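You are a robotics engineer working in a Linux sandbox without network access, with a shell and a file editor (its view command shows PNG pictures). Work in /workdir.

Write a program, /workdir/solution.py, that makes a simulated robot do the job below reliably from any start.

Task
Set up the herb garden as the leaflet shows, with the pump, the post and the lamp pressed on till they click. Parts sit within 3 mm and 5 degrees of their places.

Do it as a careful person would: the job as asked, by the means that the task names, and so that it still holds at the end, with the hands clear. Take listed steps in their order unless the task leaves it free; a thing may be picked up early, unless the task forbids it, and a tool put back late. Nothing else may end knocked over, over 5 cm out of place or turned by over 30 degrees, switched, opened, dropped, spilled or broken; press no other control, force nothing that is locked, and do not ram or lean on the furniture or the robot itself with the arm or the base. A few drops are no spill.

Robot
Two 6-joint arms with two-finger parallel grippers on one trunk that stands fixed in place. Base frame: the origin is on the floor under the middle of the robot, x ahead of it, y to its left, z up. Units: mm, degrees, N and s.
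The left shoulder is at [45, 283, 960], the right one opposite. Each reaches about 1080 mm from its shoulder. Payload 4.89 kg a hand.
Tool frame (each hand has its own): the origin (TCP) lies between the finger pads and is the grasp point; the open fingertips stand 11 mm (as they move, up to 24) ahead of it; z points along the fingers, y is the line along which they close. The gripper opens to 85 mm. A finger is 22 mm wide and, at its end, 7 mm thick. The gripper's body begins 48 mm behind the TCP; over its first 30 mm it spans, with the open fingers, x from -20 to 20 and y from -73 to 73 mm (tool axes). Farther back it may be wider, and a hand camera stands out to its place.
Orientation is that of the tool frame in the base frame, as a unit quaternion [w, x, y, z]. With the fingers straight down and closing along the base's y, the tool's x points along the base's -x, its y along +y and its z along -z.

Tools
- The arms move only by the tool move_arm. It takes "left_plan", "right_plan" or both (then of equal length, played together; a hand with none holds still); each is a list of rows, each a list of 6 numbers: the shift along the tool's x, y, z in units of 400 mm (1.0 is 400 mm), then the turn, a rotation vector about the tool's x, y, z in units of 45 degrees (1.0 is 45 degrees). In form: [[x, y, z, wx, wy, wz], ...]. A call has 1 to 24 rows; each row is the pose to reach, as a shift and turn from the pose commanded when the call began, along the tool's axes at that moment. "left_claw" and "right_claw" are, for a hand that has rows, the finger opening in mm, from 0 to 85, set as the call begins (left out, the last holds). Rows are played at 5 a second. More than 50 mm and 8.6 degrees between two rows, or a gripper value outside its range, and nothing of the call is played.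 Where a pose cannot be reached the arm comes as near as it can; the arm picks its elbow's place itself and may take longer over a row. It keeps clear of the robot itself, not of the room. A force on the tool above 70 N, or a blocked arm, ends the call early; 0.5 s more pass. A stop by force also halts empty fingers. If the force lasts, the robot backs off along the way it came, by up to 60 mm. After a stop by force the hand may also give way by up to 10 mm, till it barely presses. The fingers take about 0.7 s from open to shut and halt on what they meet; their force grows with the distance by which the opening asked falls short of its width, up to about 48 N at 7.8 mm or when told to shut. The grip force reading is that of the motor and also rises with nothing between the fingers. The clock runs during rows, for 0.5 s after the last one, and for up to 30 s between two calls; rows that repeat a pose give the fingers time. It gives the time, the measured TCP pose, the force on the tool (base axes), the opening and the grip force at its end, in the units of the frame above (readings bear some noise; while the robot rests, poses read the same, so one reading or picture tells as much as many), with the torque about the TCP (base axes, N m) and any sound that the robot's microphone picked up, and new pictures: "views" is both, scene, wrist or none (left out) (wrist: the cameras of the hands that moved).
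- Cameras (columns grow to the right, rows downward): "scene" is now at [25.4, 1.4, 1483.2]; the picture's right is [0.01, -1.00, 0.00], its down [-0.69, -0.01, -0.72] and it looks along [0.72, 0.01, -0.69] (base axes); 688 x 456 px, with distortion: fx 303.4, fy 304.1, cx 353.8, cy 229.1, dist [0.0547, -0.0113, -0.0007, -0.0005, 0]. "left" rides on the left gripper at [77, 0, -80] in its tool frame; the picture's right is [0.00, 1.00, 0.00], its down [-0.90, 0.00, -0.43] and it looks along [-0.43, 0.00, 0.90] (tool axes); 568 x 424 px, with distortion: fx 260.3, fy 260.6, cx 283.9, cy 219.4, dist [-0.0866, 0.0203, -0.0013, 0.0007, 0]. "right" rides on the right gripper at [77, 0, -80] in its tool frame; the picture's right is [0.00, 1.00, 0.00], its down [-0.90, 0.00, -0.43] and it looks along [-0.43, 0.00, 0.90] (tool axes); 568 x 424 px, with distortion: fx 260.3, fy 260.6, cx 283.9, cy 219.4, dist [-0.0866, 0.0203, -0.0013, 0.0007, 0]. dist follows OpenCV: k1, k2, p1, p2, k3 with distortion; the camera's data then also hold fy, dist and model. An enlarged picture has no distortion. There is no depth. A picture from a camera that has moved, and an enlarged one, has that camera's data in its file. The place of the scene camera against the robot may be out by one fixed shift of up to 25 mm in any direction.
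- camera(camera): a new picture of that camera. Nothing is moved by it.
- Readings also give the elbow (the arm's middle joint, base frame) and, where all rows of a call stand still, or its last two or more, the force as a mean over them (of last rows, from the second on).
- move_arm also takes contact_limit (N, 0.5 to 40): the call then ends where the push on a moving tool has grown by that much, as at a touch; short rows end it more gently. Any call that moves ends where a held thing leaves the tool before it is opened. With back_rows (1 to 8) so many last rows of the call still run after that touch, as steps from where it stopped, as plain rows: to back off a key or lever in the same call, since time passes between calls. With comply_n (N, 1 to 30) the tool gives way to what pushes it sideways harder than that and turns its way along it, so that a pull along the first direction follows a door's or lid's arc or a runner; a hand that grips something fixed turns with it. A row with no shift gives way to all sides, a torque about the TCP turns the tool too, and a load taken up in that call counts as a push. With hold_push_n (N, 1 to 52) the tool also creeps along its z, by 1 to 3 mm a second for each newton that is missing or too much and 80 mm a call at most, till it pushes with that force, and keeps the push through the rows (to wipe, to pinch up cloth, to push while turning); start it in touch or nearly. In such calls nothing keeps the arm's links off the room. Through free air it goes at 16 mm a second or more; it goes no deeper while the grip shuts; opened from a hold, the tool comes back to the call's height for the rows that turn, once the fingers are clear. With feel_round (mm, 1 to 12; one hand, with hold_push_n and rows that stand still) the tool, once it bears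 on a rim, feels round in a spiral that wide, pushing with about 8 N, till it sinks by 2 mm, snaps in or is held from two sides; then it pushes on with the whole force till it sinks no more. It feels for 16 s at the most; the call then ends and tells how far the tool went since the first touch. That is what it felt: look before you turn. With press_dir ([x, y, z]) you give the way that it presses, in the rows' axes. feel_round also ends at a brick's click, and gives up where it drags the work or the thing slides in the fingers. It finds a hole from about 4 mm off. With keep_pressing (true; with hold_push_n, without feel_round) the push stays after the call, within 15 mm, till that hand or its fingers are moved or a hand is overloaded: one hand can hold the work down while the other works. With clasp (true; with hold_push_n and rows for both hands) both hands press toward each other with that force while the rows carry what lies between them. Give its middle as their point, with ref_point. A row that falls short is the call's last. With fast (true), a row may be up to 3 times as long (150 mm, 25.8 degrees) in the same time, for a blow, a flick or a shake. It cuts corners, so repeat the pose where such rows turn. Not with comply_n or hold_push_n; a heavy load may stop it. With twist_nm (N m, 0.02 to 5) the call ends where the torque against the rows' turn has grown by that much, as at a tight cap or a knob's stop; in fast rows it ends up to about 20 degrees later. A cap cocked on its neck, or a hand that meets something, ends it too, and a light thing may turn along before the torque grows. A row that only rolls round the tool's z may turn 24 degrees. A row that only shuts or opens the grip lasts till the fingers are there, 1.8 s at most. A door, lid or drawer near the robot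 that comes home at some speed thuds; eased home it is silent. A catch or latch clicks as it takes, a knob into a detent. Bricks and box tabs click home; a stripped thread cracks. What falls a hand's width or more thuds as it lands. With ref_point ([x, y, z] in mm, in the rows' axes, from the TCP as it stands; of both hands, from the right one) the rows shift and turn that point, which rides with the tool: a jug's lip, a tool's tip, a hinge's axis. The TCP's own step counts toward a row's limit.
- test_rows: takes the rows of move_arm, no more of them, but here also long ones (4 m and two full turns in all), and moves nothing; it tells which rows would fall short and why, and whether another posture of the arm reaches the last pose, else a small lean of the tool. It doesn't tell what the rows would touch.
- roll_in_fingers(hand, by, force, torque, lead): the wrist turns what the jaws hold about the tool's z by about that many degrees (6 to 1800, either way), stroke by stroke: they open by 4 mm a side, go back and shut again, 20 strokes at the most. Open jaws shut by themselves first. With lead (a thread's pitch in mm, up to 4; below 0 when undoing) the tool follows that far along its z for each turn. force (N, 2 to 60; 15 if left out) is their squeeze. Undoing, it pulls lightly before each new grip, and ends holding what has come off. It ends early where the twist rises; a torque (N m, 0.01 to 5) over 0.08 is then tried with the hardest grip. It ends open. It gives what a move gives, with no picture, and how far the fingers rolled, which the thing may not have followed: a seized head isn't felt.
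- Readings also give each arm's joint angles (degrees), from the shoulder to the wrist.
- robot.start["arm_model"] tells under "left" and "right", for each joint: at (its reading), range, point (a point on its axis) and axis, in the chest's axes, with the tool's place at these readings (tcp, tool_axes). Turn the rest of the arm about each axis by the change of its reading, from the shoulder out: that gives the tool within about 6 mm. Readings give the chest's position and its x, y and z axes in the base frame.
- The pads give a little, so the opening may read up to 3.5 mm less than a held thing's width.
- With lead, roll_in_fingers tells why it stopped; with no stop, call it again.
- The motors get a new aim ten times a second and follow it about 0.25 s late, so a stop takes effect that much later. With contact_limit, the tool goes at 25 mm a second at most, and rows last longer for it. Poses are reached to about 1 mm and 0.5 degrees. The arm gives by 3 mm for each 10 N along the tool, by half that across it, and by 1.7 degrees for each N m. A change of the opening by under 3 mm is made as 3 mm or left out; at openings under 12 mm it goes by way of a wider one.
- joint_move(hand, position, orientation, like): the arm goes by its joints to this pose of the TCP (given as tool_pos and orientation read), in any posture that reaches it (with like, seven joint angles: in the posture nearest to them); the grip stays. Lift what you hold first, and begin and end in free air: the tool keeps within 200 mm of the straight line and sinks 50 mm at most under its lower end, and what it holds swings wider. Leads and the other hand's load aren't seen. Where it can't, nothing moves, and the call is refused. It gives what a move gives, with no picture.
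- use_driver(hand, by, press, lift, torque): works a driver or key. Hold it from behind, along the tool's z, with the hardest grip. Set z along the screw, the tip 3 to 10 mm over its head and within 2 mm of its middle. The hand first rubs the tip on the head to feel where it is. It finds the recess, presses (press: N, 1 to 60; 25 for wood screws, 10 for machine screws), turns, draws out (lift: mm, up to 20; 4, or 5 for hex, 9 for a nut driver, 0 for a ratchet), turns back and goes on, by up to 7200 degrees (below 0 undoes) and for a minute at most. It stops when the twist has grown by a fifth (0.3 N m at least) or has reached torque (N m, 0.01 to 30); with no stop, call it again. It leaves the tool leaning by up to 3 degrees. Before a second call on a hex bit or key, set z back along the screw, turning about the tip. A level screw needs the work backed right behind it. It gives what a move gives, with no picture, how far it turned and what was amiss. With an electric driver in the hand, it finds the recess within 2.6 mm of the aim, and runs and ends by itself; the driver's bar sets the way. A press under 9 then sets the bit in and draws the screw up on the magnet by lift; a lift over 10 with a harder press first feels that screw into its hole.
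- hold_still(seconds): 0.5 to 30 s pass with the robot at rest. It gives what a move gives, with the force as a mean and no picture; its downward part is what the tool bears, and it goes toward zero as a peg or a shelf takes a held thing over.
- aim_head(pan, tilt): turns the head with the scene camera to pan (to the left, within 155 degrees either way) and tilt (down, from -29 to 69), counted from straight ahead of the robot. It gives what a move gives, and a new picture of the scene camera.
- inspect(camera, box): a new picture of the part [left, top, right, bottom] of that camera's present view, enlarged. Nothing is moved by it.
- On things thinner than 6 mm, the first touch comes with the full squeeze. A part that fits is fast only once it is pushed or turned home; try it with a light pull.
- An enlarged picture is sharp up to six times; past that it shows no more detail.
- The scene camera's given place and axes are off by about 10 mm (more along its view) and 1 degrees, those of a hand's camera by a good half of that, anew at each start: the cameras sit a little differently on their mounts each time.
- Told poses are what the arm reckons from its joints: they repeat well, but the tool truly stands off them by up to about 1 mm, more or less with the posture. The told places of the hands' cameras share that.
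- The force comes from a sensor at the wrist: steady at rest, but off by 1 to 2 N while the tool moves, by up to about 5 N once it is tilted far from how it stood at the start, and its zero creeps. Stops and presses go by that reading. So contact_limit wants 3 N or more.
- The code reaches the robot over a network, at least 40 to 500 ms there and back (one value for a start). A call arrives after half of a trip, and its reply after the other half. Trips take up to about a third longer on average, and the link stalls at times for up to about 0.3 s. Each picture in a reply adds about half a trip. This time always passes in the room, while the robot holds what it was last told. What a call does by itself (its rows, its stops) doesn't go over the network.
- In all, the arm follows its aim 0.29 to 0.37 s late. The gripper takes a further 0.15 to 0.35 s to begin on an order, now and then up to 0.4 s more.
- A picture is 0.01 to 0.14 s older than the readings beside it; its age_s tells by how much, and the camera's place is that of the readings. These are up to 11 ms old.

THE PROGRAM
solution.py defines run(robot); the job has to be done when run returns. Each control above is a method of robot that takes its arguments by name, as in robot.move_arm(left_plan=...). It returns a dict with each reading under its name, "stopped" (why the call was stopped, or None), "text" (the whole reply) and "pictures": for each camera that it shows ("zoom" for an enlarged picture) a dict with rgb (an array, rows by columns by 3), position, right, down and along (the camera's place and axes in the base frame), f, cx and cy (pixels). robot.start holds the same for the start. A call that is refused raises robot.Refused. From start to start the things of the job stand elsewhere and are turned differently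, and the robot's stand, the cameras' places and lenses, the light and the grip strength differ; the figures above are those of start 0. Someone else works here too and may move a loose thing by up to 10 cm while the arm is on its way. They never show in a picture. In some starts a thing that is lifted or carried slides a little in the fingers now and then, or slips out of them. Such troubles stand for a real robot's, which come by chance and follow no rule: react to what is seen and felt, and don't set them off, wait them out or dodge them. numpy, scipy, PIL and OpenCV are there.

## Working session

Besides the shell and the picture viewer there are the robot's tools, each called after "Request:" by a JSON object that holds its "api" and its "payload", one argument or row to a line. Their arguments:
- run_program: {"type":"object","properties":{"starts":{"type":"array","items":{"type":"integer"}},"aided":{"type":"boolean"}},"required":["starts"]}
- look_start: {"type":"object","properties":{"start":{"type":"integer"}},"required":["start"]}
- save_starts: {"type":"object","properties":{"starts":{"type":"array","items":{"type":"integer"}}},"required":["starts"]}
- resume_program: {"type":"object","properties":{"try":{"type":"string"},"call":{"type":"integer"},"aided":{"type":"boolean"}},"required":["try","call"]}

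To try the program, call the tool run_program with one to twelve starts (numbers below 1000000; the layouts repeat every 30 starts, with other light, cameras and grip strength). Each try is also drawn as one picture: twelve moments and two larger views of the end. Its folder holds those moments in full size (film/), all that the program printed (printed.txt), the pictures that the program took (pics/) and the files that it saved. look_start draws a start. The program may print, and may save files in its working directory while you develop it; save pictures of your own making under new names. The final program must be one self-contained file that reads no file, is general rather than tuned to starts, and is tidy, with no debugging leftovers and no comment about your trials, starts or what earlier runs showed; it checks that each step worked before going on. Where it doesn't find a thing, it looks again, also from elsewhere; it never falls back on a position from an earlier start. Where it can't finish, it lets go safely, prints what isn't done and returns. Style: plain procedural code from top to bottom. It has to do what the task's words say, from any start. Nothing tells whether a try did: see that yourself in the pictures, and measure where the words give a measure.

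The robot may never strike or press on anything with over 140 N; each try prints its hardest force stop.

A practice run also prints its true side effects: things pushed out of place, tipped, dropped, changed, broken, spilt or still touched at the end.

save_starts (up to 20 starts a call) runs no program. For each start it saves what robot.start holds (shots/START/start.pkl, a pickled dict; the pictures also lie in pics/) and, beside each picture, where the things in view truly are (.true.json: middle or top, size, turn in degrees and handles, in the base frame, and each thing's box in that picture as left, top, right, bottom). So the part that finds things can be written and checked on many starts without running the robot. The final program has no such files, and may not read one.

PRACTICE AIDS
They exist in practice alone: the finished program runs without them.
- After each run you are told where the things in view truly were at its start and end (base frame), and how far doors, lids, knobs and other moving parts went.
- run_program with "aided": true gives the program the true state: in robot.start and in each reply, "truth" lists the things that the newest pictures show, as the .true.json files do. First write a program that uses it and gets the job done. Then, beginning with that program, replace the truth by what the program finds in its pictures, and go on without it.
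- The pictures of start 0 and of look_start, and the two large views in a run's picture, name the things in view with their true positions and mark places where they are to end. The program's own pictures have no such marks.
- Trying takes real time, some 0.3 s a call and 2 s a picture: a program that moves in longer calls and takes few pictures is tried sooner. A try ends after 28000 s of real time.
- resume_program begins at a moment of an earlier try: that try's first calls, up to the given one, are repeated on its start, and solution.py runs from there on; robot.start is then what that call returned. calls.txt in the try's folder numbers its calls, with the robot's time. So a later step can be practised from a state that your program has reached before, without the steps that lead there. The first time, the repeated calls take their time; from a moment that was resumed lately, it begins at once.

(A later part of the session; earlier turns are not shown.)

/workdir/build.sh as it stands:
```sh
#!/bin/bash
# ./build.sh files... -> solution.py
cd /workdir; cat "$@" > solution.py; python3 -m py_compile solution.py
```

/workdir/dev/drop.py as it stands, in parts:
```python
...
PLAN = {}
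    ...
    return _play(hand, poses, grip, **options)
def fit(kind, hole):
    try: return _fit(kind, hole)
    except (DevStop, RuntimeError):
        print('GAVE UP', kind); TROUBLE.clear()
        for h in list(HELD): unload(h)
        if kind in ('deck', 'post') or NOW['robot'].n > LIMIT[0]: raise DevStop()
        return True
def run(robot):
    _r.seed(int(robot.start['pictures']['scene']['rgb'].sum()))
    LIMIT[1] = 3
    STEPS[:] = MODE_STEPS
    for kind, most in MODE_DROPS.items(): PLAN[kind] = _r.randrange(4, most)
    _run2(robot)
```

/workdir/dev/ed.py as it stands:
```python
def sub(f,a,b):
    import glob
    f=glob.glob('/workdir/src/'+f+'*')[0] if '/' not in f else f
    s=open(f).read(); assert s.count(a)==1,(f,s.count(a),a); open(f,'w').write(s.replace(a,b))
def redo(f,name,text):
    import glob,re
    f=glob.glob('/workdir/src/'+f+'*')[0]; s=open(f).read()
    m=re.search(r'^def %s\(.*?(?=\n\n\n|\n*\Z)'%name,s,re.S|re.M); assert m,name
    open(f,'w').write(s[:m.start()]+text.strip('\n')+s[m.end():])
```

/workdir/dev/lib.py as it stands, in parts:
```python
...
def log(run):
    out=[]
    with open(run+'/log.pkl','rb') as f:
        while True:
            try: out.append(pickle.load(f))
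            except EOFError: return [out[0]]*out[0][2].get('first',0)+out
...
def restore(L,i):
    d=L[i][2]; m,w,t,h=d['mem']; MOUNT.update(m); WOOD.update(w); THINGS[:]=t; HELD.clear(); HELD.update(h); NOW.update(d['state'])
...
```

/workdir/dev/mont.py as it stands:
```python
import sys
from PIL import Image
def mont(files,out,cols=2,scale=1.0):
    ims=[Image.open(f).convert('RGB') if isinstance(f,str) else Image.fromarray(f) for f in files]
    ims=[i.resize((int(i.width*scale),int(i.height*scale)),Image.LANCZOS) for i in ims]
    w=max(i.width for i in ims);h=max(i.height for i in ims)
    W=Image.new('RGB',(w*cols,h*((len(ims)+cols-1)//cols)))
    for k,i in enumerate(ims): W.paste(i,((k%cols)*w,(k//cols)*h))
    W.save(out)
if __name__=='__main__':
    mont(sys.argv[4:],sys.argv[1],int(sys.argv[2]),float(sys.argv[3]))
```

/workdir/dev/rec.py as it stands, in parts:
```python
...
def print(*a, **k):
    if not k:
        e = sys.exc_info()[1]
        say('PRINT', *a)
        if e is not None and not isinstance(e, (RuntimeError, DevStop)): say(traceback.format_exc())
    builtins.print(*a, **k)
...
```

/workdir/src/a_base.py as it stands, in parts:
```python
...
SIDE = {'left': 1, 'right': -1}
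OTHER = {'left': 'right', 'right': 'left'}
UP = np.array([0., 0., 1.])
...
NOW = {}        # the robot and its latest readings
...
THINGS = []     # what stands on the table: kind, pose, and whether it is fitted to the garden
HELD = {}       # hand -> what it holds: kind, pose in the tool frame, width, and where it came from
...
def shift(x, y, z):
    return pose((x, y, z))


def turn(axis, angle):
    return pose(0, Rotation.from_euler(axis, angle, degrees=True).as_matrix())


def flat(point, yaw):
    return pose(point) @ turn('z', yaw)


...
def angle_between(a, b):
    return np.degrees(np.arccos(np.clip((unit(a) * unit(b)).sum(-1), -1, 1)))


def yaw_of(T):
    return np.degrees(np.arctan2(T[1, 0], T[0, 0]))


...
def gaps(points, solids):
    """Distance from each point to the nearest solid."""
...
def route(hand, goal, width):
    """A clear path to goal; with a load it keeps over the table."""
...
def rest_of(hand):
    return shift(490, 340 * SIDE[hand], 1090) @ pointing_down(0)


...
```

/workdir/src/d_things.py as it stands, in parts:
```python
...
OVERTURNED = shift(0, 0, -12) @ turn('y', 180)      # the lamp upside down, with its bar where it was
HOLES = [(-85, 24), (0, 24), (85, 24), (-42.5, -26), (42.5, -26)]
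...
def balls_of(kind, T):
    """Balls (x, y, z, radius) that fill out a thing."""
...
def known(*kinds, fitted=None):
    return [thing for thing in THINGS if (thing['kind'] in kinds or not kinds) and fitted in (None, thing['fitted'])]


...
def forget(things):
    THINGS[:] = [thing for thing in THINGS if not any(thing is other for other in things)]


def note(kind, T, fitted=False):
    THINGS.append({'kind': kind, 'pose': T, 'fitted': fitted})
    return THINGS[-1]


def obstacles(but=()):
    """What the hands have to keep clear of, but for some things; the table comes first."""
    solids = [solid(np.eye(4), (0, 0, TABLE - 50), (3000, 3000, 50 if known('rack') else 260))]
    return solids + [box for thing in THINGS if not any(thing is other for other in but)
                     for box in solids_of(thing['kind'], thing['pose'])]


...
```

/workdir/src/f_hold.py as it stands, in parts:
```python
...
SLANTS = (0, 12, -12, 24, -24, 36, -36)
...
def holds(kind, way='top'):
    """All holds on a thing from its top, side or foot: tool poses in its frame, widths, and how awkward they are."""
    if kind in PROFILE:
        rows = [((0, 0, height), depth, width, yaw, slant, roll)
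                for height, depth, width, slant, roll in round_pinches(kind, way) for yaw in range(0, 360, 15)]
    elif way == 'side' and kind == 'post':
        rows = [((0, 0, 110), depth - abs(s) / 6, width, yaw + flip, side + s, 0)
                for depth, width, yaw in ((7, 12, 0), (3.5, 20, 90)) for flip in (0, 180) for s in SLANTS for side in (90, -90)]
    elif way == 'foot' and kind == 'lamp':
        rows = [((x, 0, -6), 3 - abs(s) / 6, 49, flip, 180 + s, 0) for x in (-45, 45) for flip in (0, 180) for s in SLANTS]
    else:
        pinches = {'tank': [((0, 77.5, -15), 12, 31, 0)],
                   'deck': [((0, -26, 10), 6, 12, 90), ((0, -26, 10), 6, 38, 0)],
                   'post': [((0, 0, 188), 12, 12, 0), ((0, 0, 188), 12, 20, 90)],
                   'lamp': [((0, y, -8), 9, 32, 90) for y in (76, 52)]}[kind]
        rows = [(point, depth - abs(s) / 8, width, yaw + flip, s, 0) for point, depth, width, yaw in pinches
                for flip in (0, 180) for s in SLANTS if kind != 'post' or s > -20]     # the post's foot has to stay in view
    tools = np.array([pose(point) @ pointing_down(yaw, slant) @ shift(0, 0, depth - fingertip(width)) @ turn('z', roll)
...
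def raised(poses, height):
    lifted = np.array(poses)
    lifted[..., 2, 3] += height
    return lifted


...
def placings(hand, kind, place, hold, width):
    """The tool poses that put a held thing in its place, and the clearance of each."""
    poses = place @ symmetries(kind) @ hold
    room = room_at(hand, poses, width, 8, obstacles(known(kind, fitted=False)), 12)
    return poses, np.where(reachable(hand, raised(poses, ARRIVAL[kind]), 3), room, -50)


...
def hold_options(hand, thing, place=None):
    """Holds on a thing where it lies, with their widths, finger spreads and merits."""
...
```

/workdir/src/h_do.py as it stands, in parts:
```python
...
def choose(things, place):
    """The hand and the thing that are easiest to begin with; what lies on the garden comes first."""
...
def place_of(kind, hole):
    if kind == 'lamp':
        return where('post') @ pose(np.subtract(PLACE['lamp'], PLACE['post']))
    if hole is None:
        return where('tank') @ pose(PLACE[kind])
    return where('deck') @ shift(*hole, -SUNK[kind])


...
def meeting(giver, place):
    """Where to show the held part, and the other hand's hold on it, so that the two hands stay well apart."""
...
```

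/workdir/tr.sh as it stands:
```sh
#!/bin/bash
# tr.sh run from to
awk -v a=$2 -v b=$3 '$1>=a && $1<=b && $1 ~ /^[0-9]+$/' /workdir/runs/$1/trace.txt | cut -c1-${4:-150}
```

```bash
cd /workdir && export OMP_NUM_THREADS=1; cat > dev/p11.py <<'E'
exec(open('/workdir/dev/lib.py').read())
def br(v): return '<%.0f %.0f %.0f y%.0f t%.0f>' % (*v[:3, 3], yaw_of(v), angle_between(v[:3, 2], UP))
def settool(h,T):
    NOW[h+'_tool_pos']=T[:3,3].tolist(); x,y,z,w=Rotation.from_matrix(T[:3,:3]).as_quat(); NOW[h+'_orientation']=[w,x,y,z]
def plan(kind,T):
    forget(known(kind)); th=note(kind,T); HELD.clear()
    for h in SIDE: settool(h,rest_of(h)); NOW[h+'_opening']=85
    place=place_of(kind,None); hand,_=choose([th],place)
    hold,width,spread,merit=max(zip(*hold_options(hand,th,place)),key=lambda o:o[3])
    s='%s %s w%.0f merit %.1f '%(br(T),hand,width,merit)
    if merit<-40: return s
    settool(hand,raised(T@hold,50)); forget([th]); HELD[hand]={'kind':kind,'pose':inv(hold),'width':width,'from':T}; NOW[hand+'_opening']=width
    try:
        shown,h2,w2=meeting(hand,place); G=shown@hold; s+='meet %s giver %s taker %s w%.0f '%(br(shown),br(G),br(shown@h2),w2)
        route(hand,G,width); settool(hand,G); route(OTHER[hand],shown@shift(0,0,110)@h2,w2+14)
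        s+='room %.0f'%placings(OTHER[hand],kind,place,h2,w2)[1].max()
    except RuntimeError as e: s+=str(e)
    return s
rng=np.random.default_rng(1)
for r in ('029_start90','029_start91','029_start101','029_start105','029_start107','029_start108','029_start110'):
    L=log('/workdir/runs/'+r)
    for kind in ('post','lamp'):
        i=max(i for i in range(len(L)) if not any(t['kind']==kind and t['fitted'] for t in L[i][2]['mem'][2]) and not L[i][2]['mem'][3] and any(t['kind']==kind and t['pose'][2,3]<780 for t in L[i][2]['mem'][2]))
        for n in range(2):
            restore(L,i); THINGS[:]=[dict(t) for t in THINGS]; forget(known(kind))
            for _ in range(500):
                T=flat((*rng.uniform((650,-350 if kind=='post' else -50),(1000,200 if kind=='post' else 450)),730),rng.uniform(0,360))
                T=T@(shift(0,0,6)@turn('y',90)@turn('z',90)@shift(0,0,-100) if kind=='post' else shift(0,0,12)@OVERTURNED)
                if gaps(balls_of(kind,T)[:,:3],obstacles()[1:]).min()>8 and balls_of(kind,T)[:,0].min()>600: break
            t=time.time(); print(r[-3:],kind,plan(kind,T),'%.0fs'%(time.time()-t))
E
python3 dev/p11.py
```

```text
t90 post <612 83 736 y37 t90> left w20 merit 7.8 meet <741 255 853 y-4 t56> giver <710 180 930 y73 t140> taker <693 96 964 y176 t124> w12 room 8 5s
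t90 post <742 192 736 y-24 t90> left w20 merit 3.3 meet <742 249 854 y2 t55> giver <710 180 930 y65 t125> taker <695 91 969 y-178 t125> w12 room 8 5s
t90 lamp <676 79 730 y95 t180> left w49 merit 7.8 meet <694 -122 975 y37 t95> giver <710 -80 1000 y37 t95> taker <672 -160 1046 y-176 t106> w32 room 8 4s
t90 lamp <657 94 730 y101 t180> left w49 merit 7.8 meet <687 -75 1020 y37 t95> giver <640 -80 1000 y37 t95> taker <664 -113 1091 y-176 t106> w32 room 8 4s
t91 post <796 -95 736 y-77 t90> right w20 merit -30.3 meet <780 -253 896 y-180 t38> giver <780 -200 1000 y90 t140> taker <780 -130 1054 y90 t142> w20 room 8 5s
t91 post <667 191 736 y78 t90> left w20 merit 6.8 meet <759 158 842 y20 t47> giver <780 100 930 y110 t125> taker <807 18 979 y-169 t132> w12 room 8 5s
t91 lamp <898 437 730 y-0 t180> left w49 merit 8.0 meet <761 -147 998 y-160 t95> giver <710 -140 1000 y20 t95> taker <762 -151 957 y-70 t121> w32 room 8 4s
t91 lamp <731 170 730 y-9 t180> left w49 merit 7.8 meet <684 -122 1013 y-149 t110> giver <710 -80 1000 y31 t110> taker <663 -124 977 y-122 t102> w32 room 8 5s
101 post <978 -299 736 y-162 t90> right w20 merit -129.8  0s
101 post <960 -17 736 y-160 t90> left w20 merit -14.9 meet <814 209 880 y16 t26> giver <780 180 1000 y93 t140> taker <772 132 1061 y-68 t154> w20 room 8 5s
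101 lamp <947 302 730 y91 t180> left w49 merit 6.5 meet <687 -75 1020 y37 t95> giver <640 -80 1000 y37 t95> taker <664 -113 1091 y-176 t106> w32 room 8 3s
101 lamp <976 155 730 y-103 t180> left w49 merit -129.7  0s
105 post <924 152 736 y4 t90> left w20 merit 5.4 meet <830 -74 870 y-18 t65> giver <780 -140 930 y45 t125> taker <737 -229 959 y90 t135> w20 room 8 5s
105 post <859 119 736 y69 t90> left w20 merit -75.6  0s
105 lamp <954 129 730 y62 t180> right w49 merit -13.3 meet <836 203 979 y-2 t77> giver <780 180 1000 y137 t95> taker <806 230 918 y-49 t113> w32 room 8 4s
105 lamp <953 82 730 y-109 t180> right w49 merit 4.0 meet <728 229 962 y-110 t59> giver <710 180 1000 y-110 t95> taker <779 217 966 y160 t121> w32 room 8 5s
107 post <801 -113 736 y-101 t90> right w20 merit -86.4  0s
107 post <825 87 736 y123 t90> left w20 merit 7.9 meet <780 171 843 y0 t50> giver <780 100 930 y90 t140> taker <780 17 972 y-180 t130> w12 room 8 5s
107 lamp <856 162 730 y5 t180> left w49 merit 8.0 meet <675 -87 1037 y31 t95> giver <640 -80 1000 y-149 t95> taker <629 -139 1076 y-151 t91> w32 room 8 4s
107 lamp <984 360 730 y88 t180> left w49 merit -129.7  0s
108 post <966 -115 736 y-168 t90> right w20 merit -129.8  0s
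108 post <961 29 736 y-71 t90> right w20 merit -115.3  0s
108 lamp <955 41 730 y-83 t180> right w49 merit -129.7  0s
108 lamp <897 42 730 y37 t180> right w49 merit -129.5  0s
110 post <905 -93 736 y71 t90> right w20 merit -3.6 meet <752 -157 879 y160 t71> giver <780 -80 930 y-110 t125> taker <817 21 947 y-110 t121> w20 room 8 5s
110 post <817 -86 736 y-80 t90> right w20 merit -14.3 meet <780 -149 873 y-180 t14> giver <780 -140 1000 y90 t140> taker <780 -94 1067 y90 t142> w20 room 8 4s
110 lamp <992 440 730 y83 t180> left w49 merit -129.7  0s
110 lamp <794 343 730 y147 t180> left w49 merit -29.8 meet <677 -151 960 y-155 t85> giver <640 -140 1000 y-131 t95> taker <631 -195 925 y-129 t101> w32 room 8 4s
```

```bash
cd /workdir && export OMP_NUM_THREADS=1; cat > /tmp/e.py <<'E'
exec(open('/workdir/dev/ed.py').read())
sub('f',"""        rows = [((0, 0, 110), depth - abs(s) / 6, width, yaw + flip, side + s, 0)
                for depth, width, yaw in ((7, 12, 0), (3.5, 20, 90)) for flip in (0, 180) for s in SLANTS for side in (90, -90)]
""","""        rows = [((0, 0, z), depth - abs(s) / 6, width, yaw + flip, side + s, 0) for z in (110, 80, 135, 50)
                for depth, width, yaw in ((7, 12, 0), (3.5, 20, 90)) for flip in (0, 180) for s in SLANTS for side in (90, -90)]
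""")
sub('f',"for x in (-45, 45) for flip","for x in (-45, 45, -80, 80) for flip")
sub('/workdir/dev/drop.py',"""def fit(kind, hole):
    try:""","""def fit(kind, hole):
    if kind in MODE_DROPS: PLAN[kind] = _r.randrange(2, MODE_DROPS[kind])
    try:""")
sub('/workdir/dev/drop.py',"""    for kind, most in MODE_DROPS.items(): PLAN[kind] = _r.randrange(4, most)
""","""    LIMIT[0] = 1500
""")
E
python3 /tmp/e.py; cat > dev/modeB.py <<'E'

_H = [HOLES[0], HOLES[1], HOLES[3]]
MODE_STEPS = [('deck', None)] + list(zip(['green', 'green', 'yellow'], _H)) + [(k, h) for k in ('plug', 'dome') for h in _H]
MODE_DROPS = {'green': 32, 'yellow': 32, 'plug': 32, 'dome': 36}
E
cat > dev/modeC.py <<'E'

MODE_STEPS = [('pump', None), ('deck', None), ('post', None), ('lamp', None)]
MODE_DROPS = {'pump': 60, 'post': 36, 'lamp': 40}
E
python3 dev/p11.py | cut -c1-60 | awk '{print $1,$2,$8,$9,$11,$12}' | paste - - - -; ./build.sh src/*.py dev/rec.py dev/modeB.py dev/drop.py; python3 -m pyflakes src/*.py 2>/dev/null | grep -v "undefined name" | head; python3 -c "import solution"
```

```text
t90 post left w20 7.9 meet	t90 post left w20 4.2 meet	t90 lamp left w49 7.8 meet	t90 lamp left w49 7.8 meet
t91 post right w20 -24.2 meet	t91 post left w20 8.0 meet	t91 lamp left w49 8.0 meet	t91 lamp left w49 7.8 meet
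101 post right w20 -129.8 0s	101 post left w20 5.2 meet	101 lamp left w49 6.5 meet	101 lamp left w49 -129.7 0s
105 post left w20 6.6 meet	105 post left w20 -3.2 meet	105 lamp right w49 -13.3 meet	105 lamp right w49 5.4 meet
107 post right w20 -52.0 0s	107 post left w20 7.9 meet	107 lamp left w49 8.0 meet	107 lamp left w49 -129.7 0s
108 post right w20 -129.8 0s	108 post right w20 -4.2 meet	108 lamp right w49 -129.7 0s	108 lamp right w49 -129.5 0s
110 post right w20 5.2 meet	110 post right w20 -6.6 meet	110 lamp left w49 -129.7 0s	110 lamp left w49 -29.5 meet
```

Request:
{"api": "run_program", "payload": {
  "starts": [2,3,7,11,14,17,22,28]
}}

```text
start 2: the program ran to its end; ended at 797 s after 368 calls; force stops 0; side effects: herb basket on the floor; picture: runs/031_start2/film.png
truly, at the start (base frame, mm): garden tank middle [770.0, 14.0, 777.0], turned 8.0 degrees; planting deck middle [708.0, 363.0, 756.0], turned -90.0 degrees; green pod basket middle [633.0, -145.0, 759.0], turned 68.0 degrees; peat plug middle [753.0, -126.0, 762.0], turned -2.0 degrees; pod dome middle [792.0, -172.0, 765.0], turned -90.0 degrees; green pod basket middle [675.0, -280.0, 764.0], turned -90.0 degrees; peat plug middle [730.0, -226.0, 767.0], turned -90.0 degrees; pod dome middle [792.0, -226.0, 765.0], turned -90.0 degrees; green pod basket middle [608.0, -371.0, 759.0], turned 18.0 degrees; peat plug middle [730.0, -280.0, 767.0], turned -90.0 degrees; pod dome middle [792.0, -280.0, 765.0], turned -90.0 degrees; yellow pod basket middle [624.0, -217.0, 759.0], turned 125.0 degrees; peat plug middle [952.0, -245.0, 762.0], turned 42.0 degrees; pod dome middle [792.0, -334.0, 765.0], turned -90.0 degrees; yellow pod basket middle [661.0, -451.0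, 759.0], turned 121.0 degrees; peat plug middle [730.0, -388.0, 767.0], turned -90.0 degrees
truly, at the end (base frame, mm): garden tank middle [770.0, 14.0, 777.0], turned 8.0 degrees; planting deck middle [771.0, 0.0, 831.0], turned 8.0 degrees; green pod basket middle [633.0, -145.0, 759.0], turned 68.0 degrees; peat plug middle [823.0, -68.0, 740.0], turned -91.0 degrees; pod dome middle [713.0, -95.0, 749.0], turned 163.0 degrees; green pod basket middle [684.0, 12.0, 810.0], turned -67.0 degrees; peat plug middle [763.0, -122.0, 739.0], turned 78.0 degrees; pod dome middle [792.0, -226.0, 765.0], turned -90.0 degrees; green pod basket middle [768.0, 25.0, 810.0], turned 99.0 degrees; peat plug middle [768.0, 24.0, 817.0], turned -60.0 degrees; pod dome middle [684.0, 11.0, 846.0], turned -68.0 degrees; yellow pod basket middle [98.0, -632.0, 13.0], turned -39.0 degrees; peat plug middle [732.0, -32.0, 817.0], turned 55.0 degrees; pod dome middle [733.0, -32.0, 846.0], turned -72.0 degrees; yellow pod basket middle [732.0, -32.0, 810.0], turned 159.0 degrees; peat plug middle [684.0, 13.0, 817.0], turned -52.0 degrees
Trying again, as the green has slipped out of the right hand
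Trying again, as the green has slipped out of the right hand
Trying again, as the yellow has slipped out of the right hand
Trying again, as the plug has slipped out of the right hand
Trying again, as the plug has slipped out of the right hand
Trying again, as the plug has slipped out of the right hand
Trying again, as the dome has slipped out of the right hand
Trying again, as the dome has slipped out of the right hand
The herb garden is set up.
cpu 75

start 3: the program ran to its end; ended at 946 s after 432 calls; force stops 0; side effects: herb basket on the floor; herb dome on the floor; picture: runs/031_start3/film.png
truly, at the start (base frame, mm): garden tank middle [723.0, 79.0, 777.0], turned -175.0 degrees; planting deck middle [689.0, 404.0, 756.0], turned -88.0 degrees; green pod basket middle [799.0, -421.0, 759.0], turned 120.0 degrees; peat plug middle [627.0, -117.0, 762.0], turned 73.0 degrees; pod dome middle [743.0, -123.0, 765.0], turned -176.0 degrees; green pod basket middle [624.0, -268.0, 759.0], turned 65.0 degrees; peat plug middle [628.0, -316.0, 762.0], turned -176.0 degrees; pod dome middle [853.0, -158.0, 765.0], turned -3.0 degrees; green pod basket middle [675.0, -284.0, 764.0], turned -90.0 degrees; peat plug middle [612.0, -209.0, 762.0], turned -43.0 degrees; pod dome middle [930.0, -162.0, 747.0], turned 70.0 degrees; yellow pod basket middle [675.0, -176.0, 764.0], turned -90.0 degrees; peat plug middle [730.0, -284.0, 767.0], turned -90.0 degrees; pod dome middle [792.0, -284.0, 765.0], turned -90.0 degrees; yellow pod basket middle [675.0, -338.0, 764.0], turned -90.0 degrees; peat plug middle [730.0, -338.0, 767.0], turned -90.0 degrees
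truly, at the end (base frame, mm): 
Trying again, as the green has slipped out of the right hand
Trying again, as the green has slipped out of the right hand
Trying again, as the yellow has slipped out of the right hand
Trying again, as the plug has slipped out of the right hand
Trying again, as the plug has slipped out of the right hand
Trying again, as the plug has slipped out of the right hand
Trying again, as the dome has slipped out of the right hand
Trying again, as the dome has slipped out of the right hand
Trying again, as the dome has slipped out of the right hand
The herb garden is set up.
cpu 93

start 7: the program ran to its end; ended at 589 s after 259 calls; force stops 0; side effects: none; picture: runs/031_start7/film.png
truly, at the start (base frame, mm): garden tank middle [764.0, 62.0, 777.0], turned 21.0 degrees; planting deck middle [729.0, 396.0, 756.0], turned -81.0 degrees; green pod basket middle [675.0, -122.0, 764.0], turned -90.0 degrees; peat plug middle [730.0, -122.0, 767.0], turned -90.0 degrees; pod dome middle [792.0, -122.0, 765.0], turned -90.0 degrees; green pod basket middle [607.0, -185.0, 759.0], turned -16.0 degrees; peat plug middle [730.0, -176.0, 767.0], turned -90.0 degrees; pod dome middle [792.0, -176.0, 765.0], turned -90.0 degrees; green pod basket middle [604.0, -248.0, 759.0], turned 66.0 degrees; peat plug middle [730.0, -230.0, 767.0], turned -90.0 degrees; pod dome middle [873.0, -168.0, 765.0], turned 124.0 degrees; yellow pod basket middle [941.0, -143.0, 759.0], turned -161.0 degrees; peat plug middle [730.0, -284.0, 767.0], turned -90.0 degrees; pod dome middle [603.0, -315.0, 747.0], turned -36.0 degrees; yellow pod basket middle [675.0, -338.0, 764.0], turned -90.0 degrees; peat plug middle [663.0, -387.0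, 762.0], turned 99.0 degrees
truly, at the end (base frame, mm): garden tank middle [764.0, 62.0, 777.0], turned 21.0 degrees; planting deck middle [770.0, 49.0, 831.0], turned 21.0 degrees; green pod basket middle [675.0, -122.0, 764.0], turned -90.0 degrees; peat plug middle [740.0, 10.0, 817.0], turned -84.0 degrees; pod dome middle [762.0, 71.0, 846.0], turned -69.0 degrees; green pod basket middle [683.0, 41.0, 810.0], turned -2.0 degrees; peat plug middle [683.0, 41.0, 817.0], turned -71.0 degrees; pod dome middle [739.0, 9.0, 846.0], turned -69.0 degrees; green pod basket middle [761.0, 71.0, 810.0], turned 137.0 degrees; peat plug middle [730.0, -230.0, 767.0], turned -90.0 degrees; pod dome middle [683.0, 40.0, 846.0], turned 141.0 degrees; yellow pod basket middle [1084.0, -46.0, 743.0], turned -77.0 degrees; peat plug middle [730.0, -284.0, 767.0], turned -90.0 degrees; pod dome middle [603.0, -315.0, 747.0], turned -36.0 degrees; yellow pod basket middle [739.0, 10.0, 810.0], turned -67.0 degrees; peat plug middle [761.0, 70.0, 817.0], turned 124.0 degrees
Trying again, as the green has slipped out of the right hand
Trying again, as the green has slipped out of the right hand
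Trying again, as the yellow has slipped out of the right hand
Trying again, as the plug has slipped out of the right hand
Trying again, as the plug has slipped out of the right hand
Trying again, as the plug has slipped out of the right hand
The herb garden is set up.
cpu 47

start 11: the program ran to its end; ended at 808 s after 322 calls; force stops 0; side effects: none; picture: runs/031_start11/film.png
truly, at the start (base frame, mm): garden tank middle [844.0, 24.0, 777.0], turned 169.0 degrees; planting deck middle [685.0, 389.0, 756.0], turned -89.0 degrees; green pod basket middle [675.0, -172.0, 764.0], turned -90.0 degrees; peat plug middle [730.0, -172.0, 767.0], turned -90.0 degrees; pod dome middle [792.0, -172.0, 765.0], turned -90.0 degrees; green pod basket middle [675.0, -280.0, 764.0], turned -90.0 degrees; peat plug middle [730.0, -226.0, 767.0], turned -90.0 degrees; pod dome middle [792.0, -226.0, 765.0], turned -90.0 degrees; green pod basket middle [605.0, -267.0, 759.0], turned -41.0 degrees; peat plug middle [730.0, -280.0, 767.0], turned -90.0 degrees; pod dome middle [792.0, -280.0, 765.0], turned -90.0 degrees; yellow pod basket middle [913.0, -215.0, 759.0], turned 58.0 degrees; peat plug middle [613.0, -337.0, 762.0], turned -150.0 degrees; pod dome middle [792.0, -334.0, 765.0], turned -90.0 degrees; yellow pod basket middle [685.0, -450.0, 759.0], turned -178.0 degrees; peat plug middle [730.0, -388.0, 767.0], turned -90.0 degrees
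truly, at the end (base frame, mm): garden tank middle [763.0, 23.0, 777.0], turned 170.0 degrees; planting deck middle [765.0, 37.0, 831.0], turned 170.0 degrees; green pod basket middle [761.0, 14.0, 810.0], turned -73.0 degrees; peat plug middle [845.0, -1.0, 817.0], turned 19.0 degrees; pod dome middle [845.0, -2.0, 846.0], turned -11.0 degrees; green pod basket middle [691.0, -60.0, 743.0], turned -84.0 degrees; peat plug middle [731.0, -228.0, 767.0], turned -90.0 degrees; pod dome middle [762.0, 14.0, 846.0], turned -100.0 degrees; green pod basket middle [845.0, -2.0, 810.0], turned -101.0 degrees; peat plug middle [731.0, -282.0, 767.0], turned -90.0 degrees; pod dome middle [812.0, 55.0, 846.0], turned -69.0 degrees; yellow pod basket middle [811.0, 55.0, 810.0], turned 79.0 degrees; peat plug middle [762.0, 13.0, 817.0], turned -118.0 degrees; pod dome middle [792.0, -336.0, 765.0], turned -90.0 degrees; yellow pod basket middle [754.0, -200.0, 761.0], turned -165.0 degrees; peat plug middle [811.0, 55.0, 817.0], turned -145.0 degrees
Trying again, as the green has slipped out of the right hand
Trying again, as the green has slipped out of the right hand
Trying again, as the yellow has slipped out of the right hand
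Trying again, as the plug has slipped out of the right hand
Trying again, as the plug has slipped out of the right hand
Trying again, as the plug has slipped out of the right hand
Trying again, as the dome has slipped out of the right hand
Trying again, as the dome has slipped out of the right hand
The herb garden is set up.
cpu 56

start 14: the program ran to its end; ended at 1848 s after 723 calls; force stops 0; side effects: herb dome on the floor; picture: runs/031_start14/film.png
truly, at the start (base frame, mm): garden tank middle [812.0, 54.0, 777.0], turned -177.0 degrees; planting deck middle [742.0, 307.0, 756.0], turned -84.0 degrees; green pod basket middle [677.0, -140.0, 759.0], turned 67.0 degrees; peat plug middle [780.0, -172.0, 767.0], turned -90.0 degrees; pod dome middle [842.0, -172.0, 765.0], turned -90.0 degrees; green pod basket middle [725.0, -280.0, 764.0], turned -90.0 degrees; peat plug middle [665.0, -283.0, 762.0], turned 53.0 degrees; pod dome middle [842.0, -226.0, 765.0], turned -90.0 degrees; green pod basket middle [725.0, -334.0, 764.0], turned -90.0 degrees; peat plug middle [780.0, -280.0, 767.0], turned -90.0 degrees; pod dome middle [842.0, -280.0, 765.0], turned -90.0 degrees; yellow pod basket middle [670.0, -201.0, 759.0], turned 136.0 degrees; peat plug middle [965.0, -242.0, 762.0], turned 108.0 degrees; pod dome middle [667.0, -346.0, 747.0], turned 101.0 degrees; yellow pod basket middle [711.0, -434.0, 759.0], turned 82.0 degrees; peat plug middle [780.0, -388.0, 767.0], turned -90.0 degrees
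truly, at the end (base frame, mm): garden tank middle [812.0, 36.0, 777.0], turned -177.0 degrees; planting deck middle [811.0, 50.0, 831.0], turned -177.0 degrees; green pod basket middle [897.0, 29.0, 810.0], turned -53.0 degrees; peat plug middle [780.0, -172.0, 767.0], turned -90.0 degrees; pod dome middle [853.0, 78.0, 846.0], turned 137.0 degrees; green pod basket middle [725.0, -280.0, 764.0], turned -90.0 degrees; peat plug middle [896.0, 30.0, 817.0], turned -71.0 degrees; pod dome middle [812.0, 26.0, 846.0], turned -76.0 degrees; green pod basket middle [812.0, 26.0, 810.0], turned -83.0 degrees; peat plug middle [853.0, 78.0, 817.0], turned 161.0 degrees; pod dome middle [896.0, 29.0, 846.0], turned -72.0 degrees; yellow pod basket middle [853.0, 78.0, 810.0], turned 9.0 degrees; peat plug middle [965.0, -242.0, 762.0], turned 108.0 degrees; pod dome middle [622.0, -782.0, 20.0], turned 62.0 degrees; yellow pod basket middle [711.0, -434.0, 759.0], turned 82.0 degrees; peat plug middle [812.0, 27.0, 817.0], turned -57.0 degrees
Trying again, as the green has slipped out of the right hand
Trying again, as the green has slipped out of the right hand
Trying again, as the yellow has slipped out of the right hand
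Trying again, as the plug has slipped out of the right hand
Trying again, as the plug has slipped out of the right hand
Trying again, as the plug has slipped out of the right hand
Trying again, as the dome has slipped out of the right hand
Trying again, as there is no room to take the dome
Trying again, as the dome has slipped out of the right hand
Trying again, as the dome has slipped out of the right hand
Trying again, as there is no room to take the dome
The herb garden is set up.
cpu 190

start 17: the program ran to its end; ended at 595 s after 290 calls; force stops 0; side effects: none; picture: runs/031_start17/film.png
truly, at the start (base frame, mm): garden tank middle [807.0, 37.0, 777.0], turned 163.0 degrees; planting deck middle [719.0, 356.0, 756.0], turned -93.0 degrees; green pod basket middle [627.0, -130.0, 759.0], turned -122.0 degrees; peat plug middle [730.0, -172.0, 767.0], turned -90.0 degrees; pod dome middle [792.0, -172.0, 765.0], turned -90.0 degrees; green pod basket middle [675.0, -280.0, 764.0], turned -90.0 degrees; peat plug middle [610.0, -204.0, 762.0], turned 65.0 degrees; pod dome middle [792.0, -226.0, 765.0], turned -90.0 degrees; green pod basket middle [675.0, -334.0, 764.0], turned -90.0 degrees; peat plug middle [730.0, -280.0, 767.0], turned -90.0 degrees; pod dome middle [606.0, -269.0, 747.0], turned 97.0 degrees; yellow pod basket middle [675.0, -226.0, 764.0], turned -90.0 degrees; peat plug middle [609.0, -344.0, 762.0], turned -57.0 degrees; pod dome middle [727.0, -227.0, 765.0], turned 96.0 degrees; yellow pod basket middle [675.0, -388.0, 764.0], turned -90.0 degrees; peat plug middle [730.0, -388.0, 767.0], turned -90.0 degrees
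truly, at the end (base frame, mm): garden tank middle [764.0, 37.0, 777.0], turned 163.0 degrees; planting deck middle [769.0, 50.0, 831.0], turned 163.0 degrees; green pod basket middle [843.0, 3.0, 810.0], turned -128.0 degrees; peat plug middle [730.0, -172.0, 767.0], turned -90.0 degrees; pod dome middle [843.0, 3.0, 846.0], turned -2.0 degrees; green pod basket middle [675.0, -280.0, 764.0], turned -90.0 degrees; peat plug middle [817.0, 63.0, 817.0], turned -58.0 degrees; pod dome middle [762.0, 27.0, 846.0], turned -65.0 degrees; green pod basket middle [762.0, 27.0, 810.0], turned -98.0 degrees; peat plug middle [730.0, -281.0, 767.0], turned -90.0 degrees; pod dome middle [817.0, 63.0, 846.0], turned 9.0 degrees; yellow pod basket middle [675.0, -227.0, 764.0], turned -95.0 degrees; peat plug middle [843.0, 3.0, 817.0], turned -24.0 degrees; pod dome middle [727.0, -227.0, 765.0], turned 96.0 degrees; yellow pod basket middle [817.0, 62.0, 810.0], turned -60.0 degrees; peat plug middle [762.0, 27.0, 817.0], turned -61.0 degrees
Trying again, as the green has slipped out of the right hand
Trying again, as the green has slipped out of the right hand
Trying again, as the yellow has slipped out of the right hand
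Trying again, as the plug has slipped out of the right hand
Trying again, as the plug has slipped out of the right hand
Trying again, as the plug has slipped out of the right hand
Trying again, as the dome has slipped out of the right hand
Trying again, as the dome has slipped out of the right hand
The herb garden is set up.
cpu 45

start 22: the program ran to its end; ended at 730 s after 311 calls; force stops 0; side effects: none; picture: runs/031_start22/film.png
truly, at the start (base frame, mm): garden tank middle [836.0, 1.0, 777.0], turned 173.0 degrees; planting deck middle [745.0, 331.0, 756.0], turned -96.0 degrees; green pod basket middle [635.0, -177.0, 759.0], turned -158.0 degrees; peat plug middle [626.0, -473.0, 762.0], turned -116.0 degrees; pod dome middle [792.0, -222.0, 765.0], turned -90.0 degrees; green pod basket middle [607.0, -259.0, 759.0], turned 25.0 degrees; peat plug middle [730.0, -276.0, 767.0], turned -90.0 degrees; pod dome middle [792.0, -276.0, 765.0], turned -90.0 degrees; green pod basket middle [675.0, -384.0, 764.0], turned -90.0 degrees; peat plug middle [612.0, -314.0, 762.0], turned 164.0 degrees; pod dome middle [676.0, -314.0, 765.0], turned -53.0 degrees; yellow pod basket middle [935.0, -288.0, 759.0], turned -73.0 degrees; peat plug middle [608.0, -362.0, 762.0], turned 31.0 degrees; pod dome middle [792.0, -384.0, 765.0], turned -90.0 degrees; yellow pod basket middle [675.0, -438.0, 764.0], turned -90.0 degrees; peat plug middle [691.0, -488.0, 762.0], turned 163.0 degrees
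truly, at the end (base frame, mm): garden tank middle [774.0, 1.0, 777.0], turned 172.0 degrees; planting deck middle [775.0, 15.0, 831.0], turned 172.0 degrees; green pod basket middle [857.0, -20.0, 810.0], turned 99.0 degrees; peat plug middle [772.0, -8.0, 817.0], turned -101.0 degrees; pod dome middle [820.0, 35.0, 846.0], turned -68.0 degrees; green pod basket middle [607.0, -259.0, 759.0], turned 25.0 degrees; peat plug middle [857.0, -20.0, 817.0], turned -173.0 degrees; pod dome middle [771.0, -9.0, 846.0], turned -29.0 degrees; green pod basket middle [771.0, -8.0, 810.0], turned -90.0 degrees; peat plug middle [612.0, -314.0, 762.0], turned 164.0 degrees; pod dome middle [676.0, -314.0, 765.0], turned -53.0 degrees; yellow pod basket middle [820.0, 35.0, 810.0], turned -50.0 degrees; peat plug middle [608.0, -362.0, 762.0], turned 31.0 degrees; pod dome middle [857.0, -20.0, 846.0], turned -143.0 degrees; yellow pod basket middle [675.0, -438.0, 764.0], turned -90.0 degrees; peat plug middle [821.0, 34.0, 817.0], turned -157.0 degrees
Trying again, as the green has slipped out of the right hand
Trying again, as the green has slipped out of the right hand
Trying again, as the yellow has slipped out of the right hand
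Trying again, as the plug has slipped out of the right hand
Trying again, as the plug has slipped out of the right hand
Trying again, as the plug has slipped out of the right hand
Trying again, as the dome has slipped out of the right hand
Trying again, as the dome has slipped out of the right hand
The herb garden is set up.
cpu 58

start 28: the program ran to its end; ended at 747 s after 284 calls; force stops 0; side effects: none; picture: runs/031_start28/film.png
truly, at the start (base frame, mm): garden tank middle [810.0, -23.0, 777.0], turned -102.0 degrees; planting deck middle [768.0, 322.0, 756.0], turned -80.0 degrees; green pod basket middle [725.0, -222.0, 764.0], turned -90.0 degrees; peat plug middle [780.0, -222.0, 767.0], turned -90.0 degrees; pod dome middle [842.0, -222.0, 765.0], turned -90.0 degrees; green pod basket middle [671.0, -394.0, 759.0], turned 167.0 degrees; peat plug middle [780.0, -276.0, 767.0], turned -90.0 degrees; pod dome middle [842.0, -276.0, 765.0], turned -90.0 degrees; green pod basket middle [725.0, -384.0, 764.0], turned -90.0 degrees; peat plug middle [663.0, -318.0, 762.0], turned -146.0 degrees; pod dome middle [842.0, -330.0, 765.0], turned -90.0 degrees; yellow pod basket middle [667.0, -261.0, 759.0], turned -173.0 degrees; peat plug middle [780.0, -384.0, 767.0], turned -90.0 degrees; pod dome middle [842.0, -384.0, 765.0], turned -90.0 degrees; yellow pod basket middle [769.0, -487.0, 759.0], turned 140.0 degrees; peat plug middle [780.0, -438.0, 767.0], turned -90.0 degrees
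truly, at the end (base frame, mm): 
Trying again, as the green has slipped out of the right hand
Trying again, as the green has slipped out of the right hand
Trying again, as the yellow has slipped out of the right hand
Trying again, as the plug has slipped out of the right hand
Trying again, as the plug has slipped out of the right hand
Trying again, as the plug has slipped out of the right hand
Trying again, as the dome has slipped out of the right hand
The herb garden is set up.
cpu 54
```

```bash
cd /workdir; for r in runs/031_*; do echo "== $r"; awk '/FORCED DROP/{printf "\n%s %s (%s %s %s) ->", $1,$5,$6,$7,$8} / search /{printf " S"} /=list_parts/{printf "."} /=pick False/{printf " P!"} /=pick True/{printf " P"} / hand_over /{printf " H"} / set_down/{printf " SD"} /no room/{printf " NOROOM"} /=fit True/{printf " ok"} /=fit False/{printf " unsure"}' $r/trace.txt | tail -n +2; echo; done
```

```text
== runs/031_start11
80 green (<604.3 -267.3 858.4) -> S. P ok P
107 green (<732.8 -84.3 858.6) -> S. P ok P
134 yellow (<769.2 35.9 945.7) -> S... P ok
175 plug (<612.7 -337.4 759.3) -> S. P ok P
211 plug (<760.8 12.9 834.4) -> ok
224 plug (<729.8 -388.3 764.9) -> S. P! S. P ok P
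275 dome (<844.8 -2.1 869.9) -> ok P ok
301 dome (<791.9 -281.3 778.6) -> S. P ok
== runs/031_start14
80 green (<897.6 30.7 835.0) -> ok
89 green (<725.6 -333.6 754.7) -> S. P ok P
116 yellow (<826.6 43.3 888.7) -> S. P ok P
148 plug (<897.9 30.9 841.9) -> ok
162 plug (<780.1 -279.1 748.7) -> S. P ok P
193 plug (<821.1 -69.4 897.7) -> S. P ok P
224 dome (<667.4 -345.5 864.0) -> S.......... NOROOM S............ P ok P
422 dome (<745.0 -80.4 940.4) -> S............ P ok
535 dome (<840.6 -171.7 766.9) -> S.......... NOROOM S............ P ok
== runs/031_start17
78 green (<841.7 2.1 819.6) -> ok P
88 green (<674.4 -333.5 858.8) -> S. P ok P
115 yellow (<674.5 -226.0 795.8) -> S. P ok P
145 plug (<840.9 3.0 842.7) -> ok P
159 plug (<703.0 -59.7 867.9) -> S. P ok
190 plug (<728.3 -280.6 749.4) -> S. P ok P! S. P
240 dome (<842.4 3.0 834.9) -> ok P
256 dome (<761.4 27.1 868.4) -> ok P
268 dome (<791.0 -386.5 899.0) -> S. P ok
== runs/031_start2
57 green (<673.8 -280.1 755.7) -> S. P ok P
84 green (<767.6 24.2 890.1) -> ok P
95 yellow (<623.0 -216.4 826.4) -> S............ P ok
206 plug (<952.3 -243.8 744.7) -> S. P ok P
238 plug (<762.9 -9.4 898.2) -> S. P ok P
272 plug (<731.5 -95.6 869.7) -> S. P ok P
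303 dome (<737.2 -80.0 899.8) -> S. P ok P
336 dome (<767.4 25.1 832.7) -> ok P
347 dome (<776.1 -382.0 803.9) -> S. P ok
== runs/031_start22
79 green (<857.0 -19.5 859.5) -> ok P
89 green (<674.0 -383.7 860.3) -> S. P ok P
115 yellow (<827.6 -22.0 940.6) -> S. P ok P
147 plug (<624.5 -441.6 828.7) -> S. P ok P
179 plug (<772.5 -7.7 868.6) -> ok P
194 plug (<803.1 -33.9 869.2) -> S. P ok
228 dome (<792.0 -222.6 773.3) -> S. P ok P
257 dome (<771.4 -7.8 868.9) -> S. P H ok P ok
== runs/031_start28
62 green (<843.3 58.0 835.9) -> ok P
73 green (<774.0 -205.1 858.9) -> S. P ok P
100 yellow (<733.3 -102.0 889.5) -> S. P H ok P
144 plug (<760.3 -113.4 869.3) -> S. P ok
176 plug (<780.5 -385.3 765.3) -> S. P ok P
207 plug (<784.5 27.8 869.3) -> ok P
221 dome (<843.2 -12.3 900.9) -> S. P ok P
251 dome (<824.6 -25.5 829.7) -> ok P! S. P
280 dome (<784.4 27.2 832.8) -> ok
== runs/031_start3
58 green (<809.4 76.1 858.8) -> ok P
68 green (<623.6 -266.9 859.9) -> S............ P ok
179 yellow (<674.3 -338.0 749.9) -> S. P ok P
207 plug (<627.6 -315.2 832.9) -> S. P ok P
240 plug (<724.5 67.9 842.7) -> ok P
254 plug (<747.4 -108.9 869.3) -> S. P ok P
286 dome (<731.6 39.0 954.0) -> S. P ok P
312 dome (<914.8 -166.5 864.8) -> S. P ok P H
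345 dome (<697.7 33.4 992.0) -> S....... P SD P ok
== runs/031_start7
61 green (<682.4 41.1 825.9) -> ok
70 green (<604.3 -247.9 745.6) -> S. P ok P
97 yellow (<929.8 -108.7 857.6) -> S. P ok
125 plug (<662.6 -387.0 758.8) -> S. P ok
155 plug (<729.6 -122.6 759.7) -> S. P ok
187 plug (<729.8 -284.4 764.1) -> S. P ok P
222 dome (<680.3 42.4 841.8) -> ok P ok P ok
```

```bash
cd /workdir && export OMP_NUM_THREADS=1; ./tr.sh 031_start14 224 325 170 | grep -v "^$" | head -24; echo; grep -B7 -A3 "=pick False" runs/031_start{11,17,28}/trace.txt | cut -d- -f2- | cut -c1-170
```

```text
224  594    FORCED DROP dome <667.4 -345.5 864.0 y-0.0 t0.1>
224  594      ! move_arm stopped= [array([ 658.1, -345.4,  895.1])] heard=thud, thud
225  597  PRINT Trying again, as the dome has slipped out of the right hand
226  600  =release <667.4 -345.4 864.1 y-0.0 t0.1> <658.1 -345.4 950.7 y179.8 t156.1> F[-1.   0.5  0.3] w49.6 g0
226  600  search right dome [ 667.4 -345.4  864.1]
233  617   =list_parts None [dome<843.4 -225.6 747.4 y-0.0 t0.1> dome<843.7 -171.4 747.4 y-0.0 t0.2> dome<843.2 -279.5 747.5 y-0.0 t0.1> dome<893.8 -530.2 765.4 y180.0 t1
239  632   =list_parts None [dome<843.4 -225.6 747.4 y-0.0 t0.1> dome<843.7 -171.4 747.4 y-0.0 t0.2> dome<843.2 -279.5 747.5 y-0.0 t0.1> dome<893.8 -530.2 765.4 y180.0 t1
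249  656   =list_parts None [dome<843.2 -225.4 747.3 y-0.0 t0.1> dome<843.3 -171.2 747.3 y-0.0 t0.2> dome<843.1 -279.4 747.3 y0.0 t0.1> dome<893.3 -529.9 765.2 y180.0 t17
259  680   =list_parts None [dome<843.2 -225.4 747.3 y-0.0 t0.1> dome<843.3 -171.2 747.3 y-0.0 t0.2> dome<843.1 -279.4 747.3 y0.0 t0.1> dome<893.3 -529.9 765.2 y180.0 t17
268  703   =list_parts None [dome<843.2 -225.4 747.3 y-0.0 t0.1> dome<843.3 -171.2 747.3 y-0.0 t0.2> dome<893.3 -529.9 765.2 y180.0 t179.9> dome<843.5 -278.5 747.5 y-0.0 
275  717   =list_parts None [dome<893.3 -529.9 765.2 y180.0 t179.9> dome<843.0 -225.9 747.6 y-0.0 t0.1> dome<842.8 -280.2 747.7 y-0.0 t0.1> dome<842.9 -171.6 747.2 y0.0 t
284  740   =list_parts None [dome<893.3 -529.9 765.2 y180.0 t179.9> dome<843.0 -225.9 747.6 y-0.0 t0.1> dome<842.8 -280.2 747.7 y-0.0 t0.1> dome<842.9 -171.6 747.2 y0.0 t
290  756   =list_parts None [dome<893.3 -529.9 765.2 y180.0 t179.9> dome<843.0 -225.9 747.6 y-0.0 t0.1> dome<842.8 -280.2 747.7 y-0.0 t0.1> dome<842.9 -171.6 747.2 y0.0 t
298  779   =list_parts None [dome<843.0 -225.9 747.6 y-0.0 t0.1> dome<842.9 -171.6 747.2 y0.0 t0.0> dome<842.2 -278.6 747.1 y0.0 t0.0> dome<893.1 -530.1 764.6 y180.0 t180
306  797   =list_parts None [dome<893.1 -530.1 764.6 y180.0 t180.0> dome<842.6 -225.3 747.1 y0.0 t0.0> dome<842.5 -170.9 747.5 y0.0 t0.0> dome<842.7 -279.2 747.1 y0.0 t0.
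306  797  =choose [right dome<830.8 -20.8 829.3 y62.9 t90.2>] 
306  797  pick right dome<830.8 -20.8 829.3 y62.9 t90.2> <896.9 30.6 828.6 y-177.5 t0.1>
311  812   =fit_loose True dome<796.4 -21.5 826.2 y10.0 t85.6> s0.40 b0.45
311  812  PRINT Trying again, as there is no room to take the dome
311  812  search right dome [735.6  63.3 926.9]
318  826   =list_parts None [dome<893.1 -530.1 764.6 y180.0 t180.0> dome<842.6 -225.3 747.1 y0.0 t0.0> dome<842.5 -170.9 747.5 y0.0 t0.0> dome<842.7 -279.2 747.1 y0.0 t0.
325  843   =list_parts None [dome<893.1 -530.1 764.6 y180.0 t180.0> dome<842.6 -225.3 747.1 y0.0 t0.0> dome<842.5 -170.9 747.5 y0.0 t0.0> dome<842.7 -279.2 747.1 y0.0 t0.

233  584   =list_parts None [plug<730.1 -226.2 748.0 y-0.0 t0.2> plug<730.8 -280.5 734.8 y-0.0 t0.2> plug<730.6 -388.7 734.9 y0.0 t0.1>]
233  584  =choose [right plug<730.1 -226.2 748.0 y-0.0 t0.2>] 
233  584  pick right plug<730.1 -226.2 748.0 y-0.0 t0.2> <811.7 54.4 785.9 y169.9 t0.0>
235  590   =fit_loose True plug<731.4 -226.8 812.0 y-0.0 t179.8> s0.50 b0.69
239  598   =fit_loose True plug<732.0 -226.1 811.8 y-0.0 t179.8> s0.37 b0.54
241  603   =fit_loose True plug<732.0 -225.9 811.6 y-0.0 t179.7> s0.37 b0.54
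243  610   =clasp False <732.5 -225.9 823.4 y179.9 t179.9> F[0.  1.2 3.7] w10.8 g0
runs/031_start11/trace.txt:245  614  =pick False 
245  614  search right plug [ 730.1 -226.1  780. ]
251  623   =list_parts None [plug<730.6 -388.7 734.9 y0.0 t0.1> plug<730.6 -226.2 733.9 y-0.0 t0.1> plug<730.3 -280.6 734.2 y0.0 t0.1>]
251  623  =choose [right plug<730.6 -388.7 734.9 y0.0 t0.1>] 
-
214  450  =tamp True <815.0 66.3 917.0 y103.0 t167.6> F[ 1.1  0.2 -1. ] w0.0 g35
214  450 =fit True 
214  450 fit dome [-85 24]
214  450  =choose [right dome<604.8 -269.3 729.9 y-0.0 t0.1>] 
214  450  pick right dome<604.8 -269.3 729.9 y-0.0 t0.1> <842.4 3.1 829.0 y163.2 t0.1>
217  455   =fit_loose False dome<604.8 -269.3 729.9 y-0.0 t0.1> s0.16 b0.08
222  461   =fit_loose False dome<604.8 -269.3 729.9 y-0.0 t0.1> s0.05 b0.02
runs/031_start17/trace.txt:222  461  =pick False 
222  461  search right dome [ 604.8 -269.3  747.4]
229  470   =list_parts None [dome<790.7 -172.1 747.8 y-0.0 t0.1> dome<790.6 -226.1 747.9 y-0.0 t0.1> dome<790.4 -387.3 748.1 y0.0 t0.1> dome<609.1 -205.4 729.7 y0.0 t0.1>
229  470  =choose [right dome<790.7 -172.1 747.8 y-0.0 t0.1>] 
-
255  668 =fit True 
255  668 fit dome [-42.50 -26]
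255  668  =choose [right dome<842.1 -331.2 748.4 y0.0 t0.1>] 
255  668  pick right dome<842.1 -331.2 748.4 y0.0 t0.1> <785.1 27.1 829.9 y-102.7 t0.0>
258  678   =fit_loose True dome<841.7 -331.2 748.3 y0.0 t0.1> s0.46 b0.64
259  683      ! move_arm stopped=row 3 (right hand): the held thing left the tool; [array([ 841.6, -330.8,  778.9])] heard=None
261  687   =clasp False <841.6 -330.8 779.1 y134.7 t179.8> F[ 0.  -0.6  0.1] w39.2 g0
runs/031_start28/trace.txt:263  691  =pick False 
263  691  search right dome [ 842.  -331.2  765.9]
269  705   =list_parts None [dome<1014.0 -568.6 749.5 y-65.3 t90.3> dome<969.6 92.3 765.7 y180.0 t179.9> dome<842.5 -331.2 748.5 y-0.0 t0.1>]
269  705  =choose [right dome<842.5 -331.2 748.5 y-0.0 t0.1>] 
```

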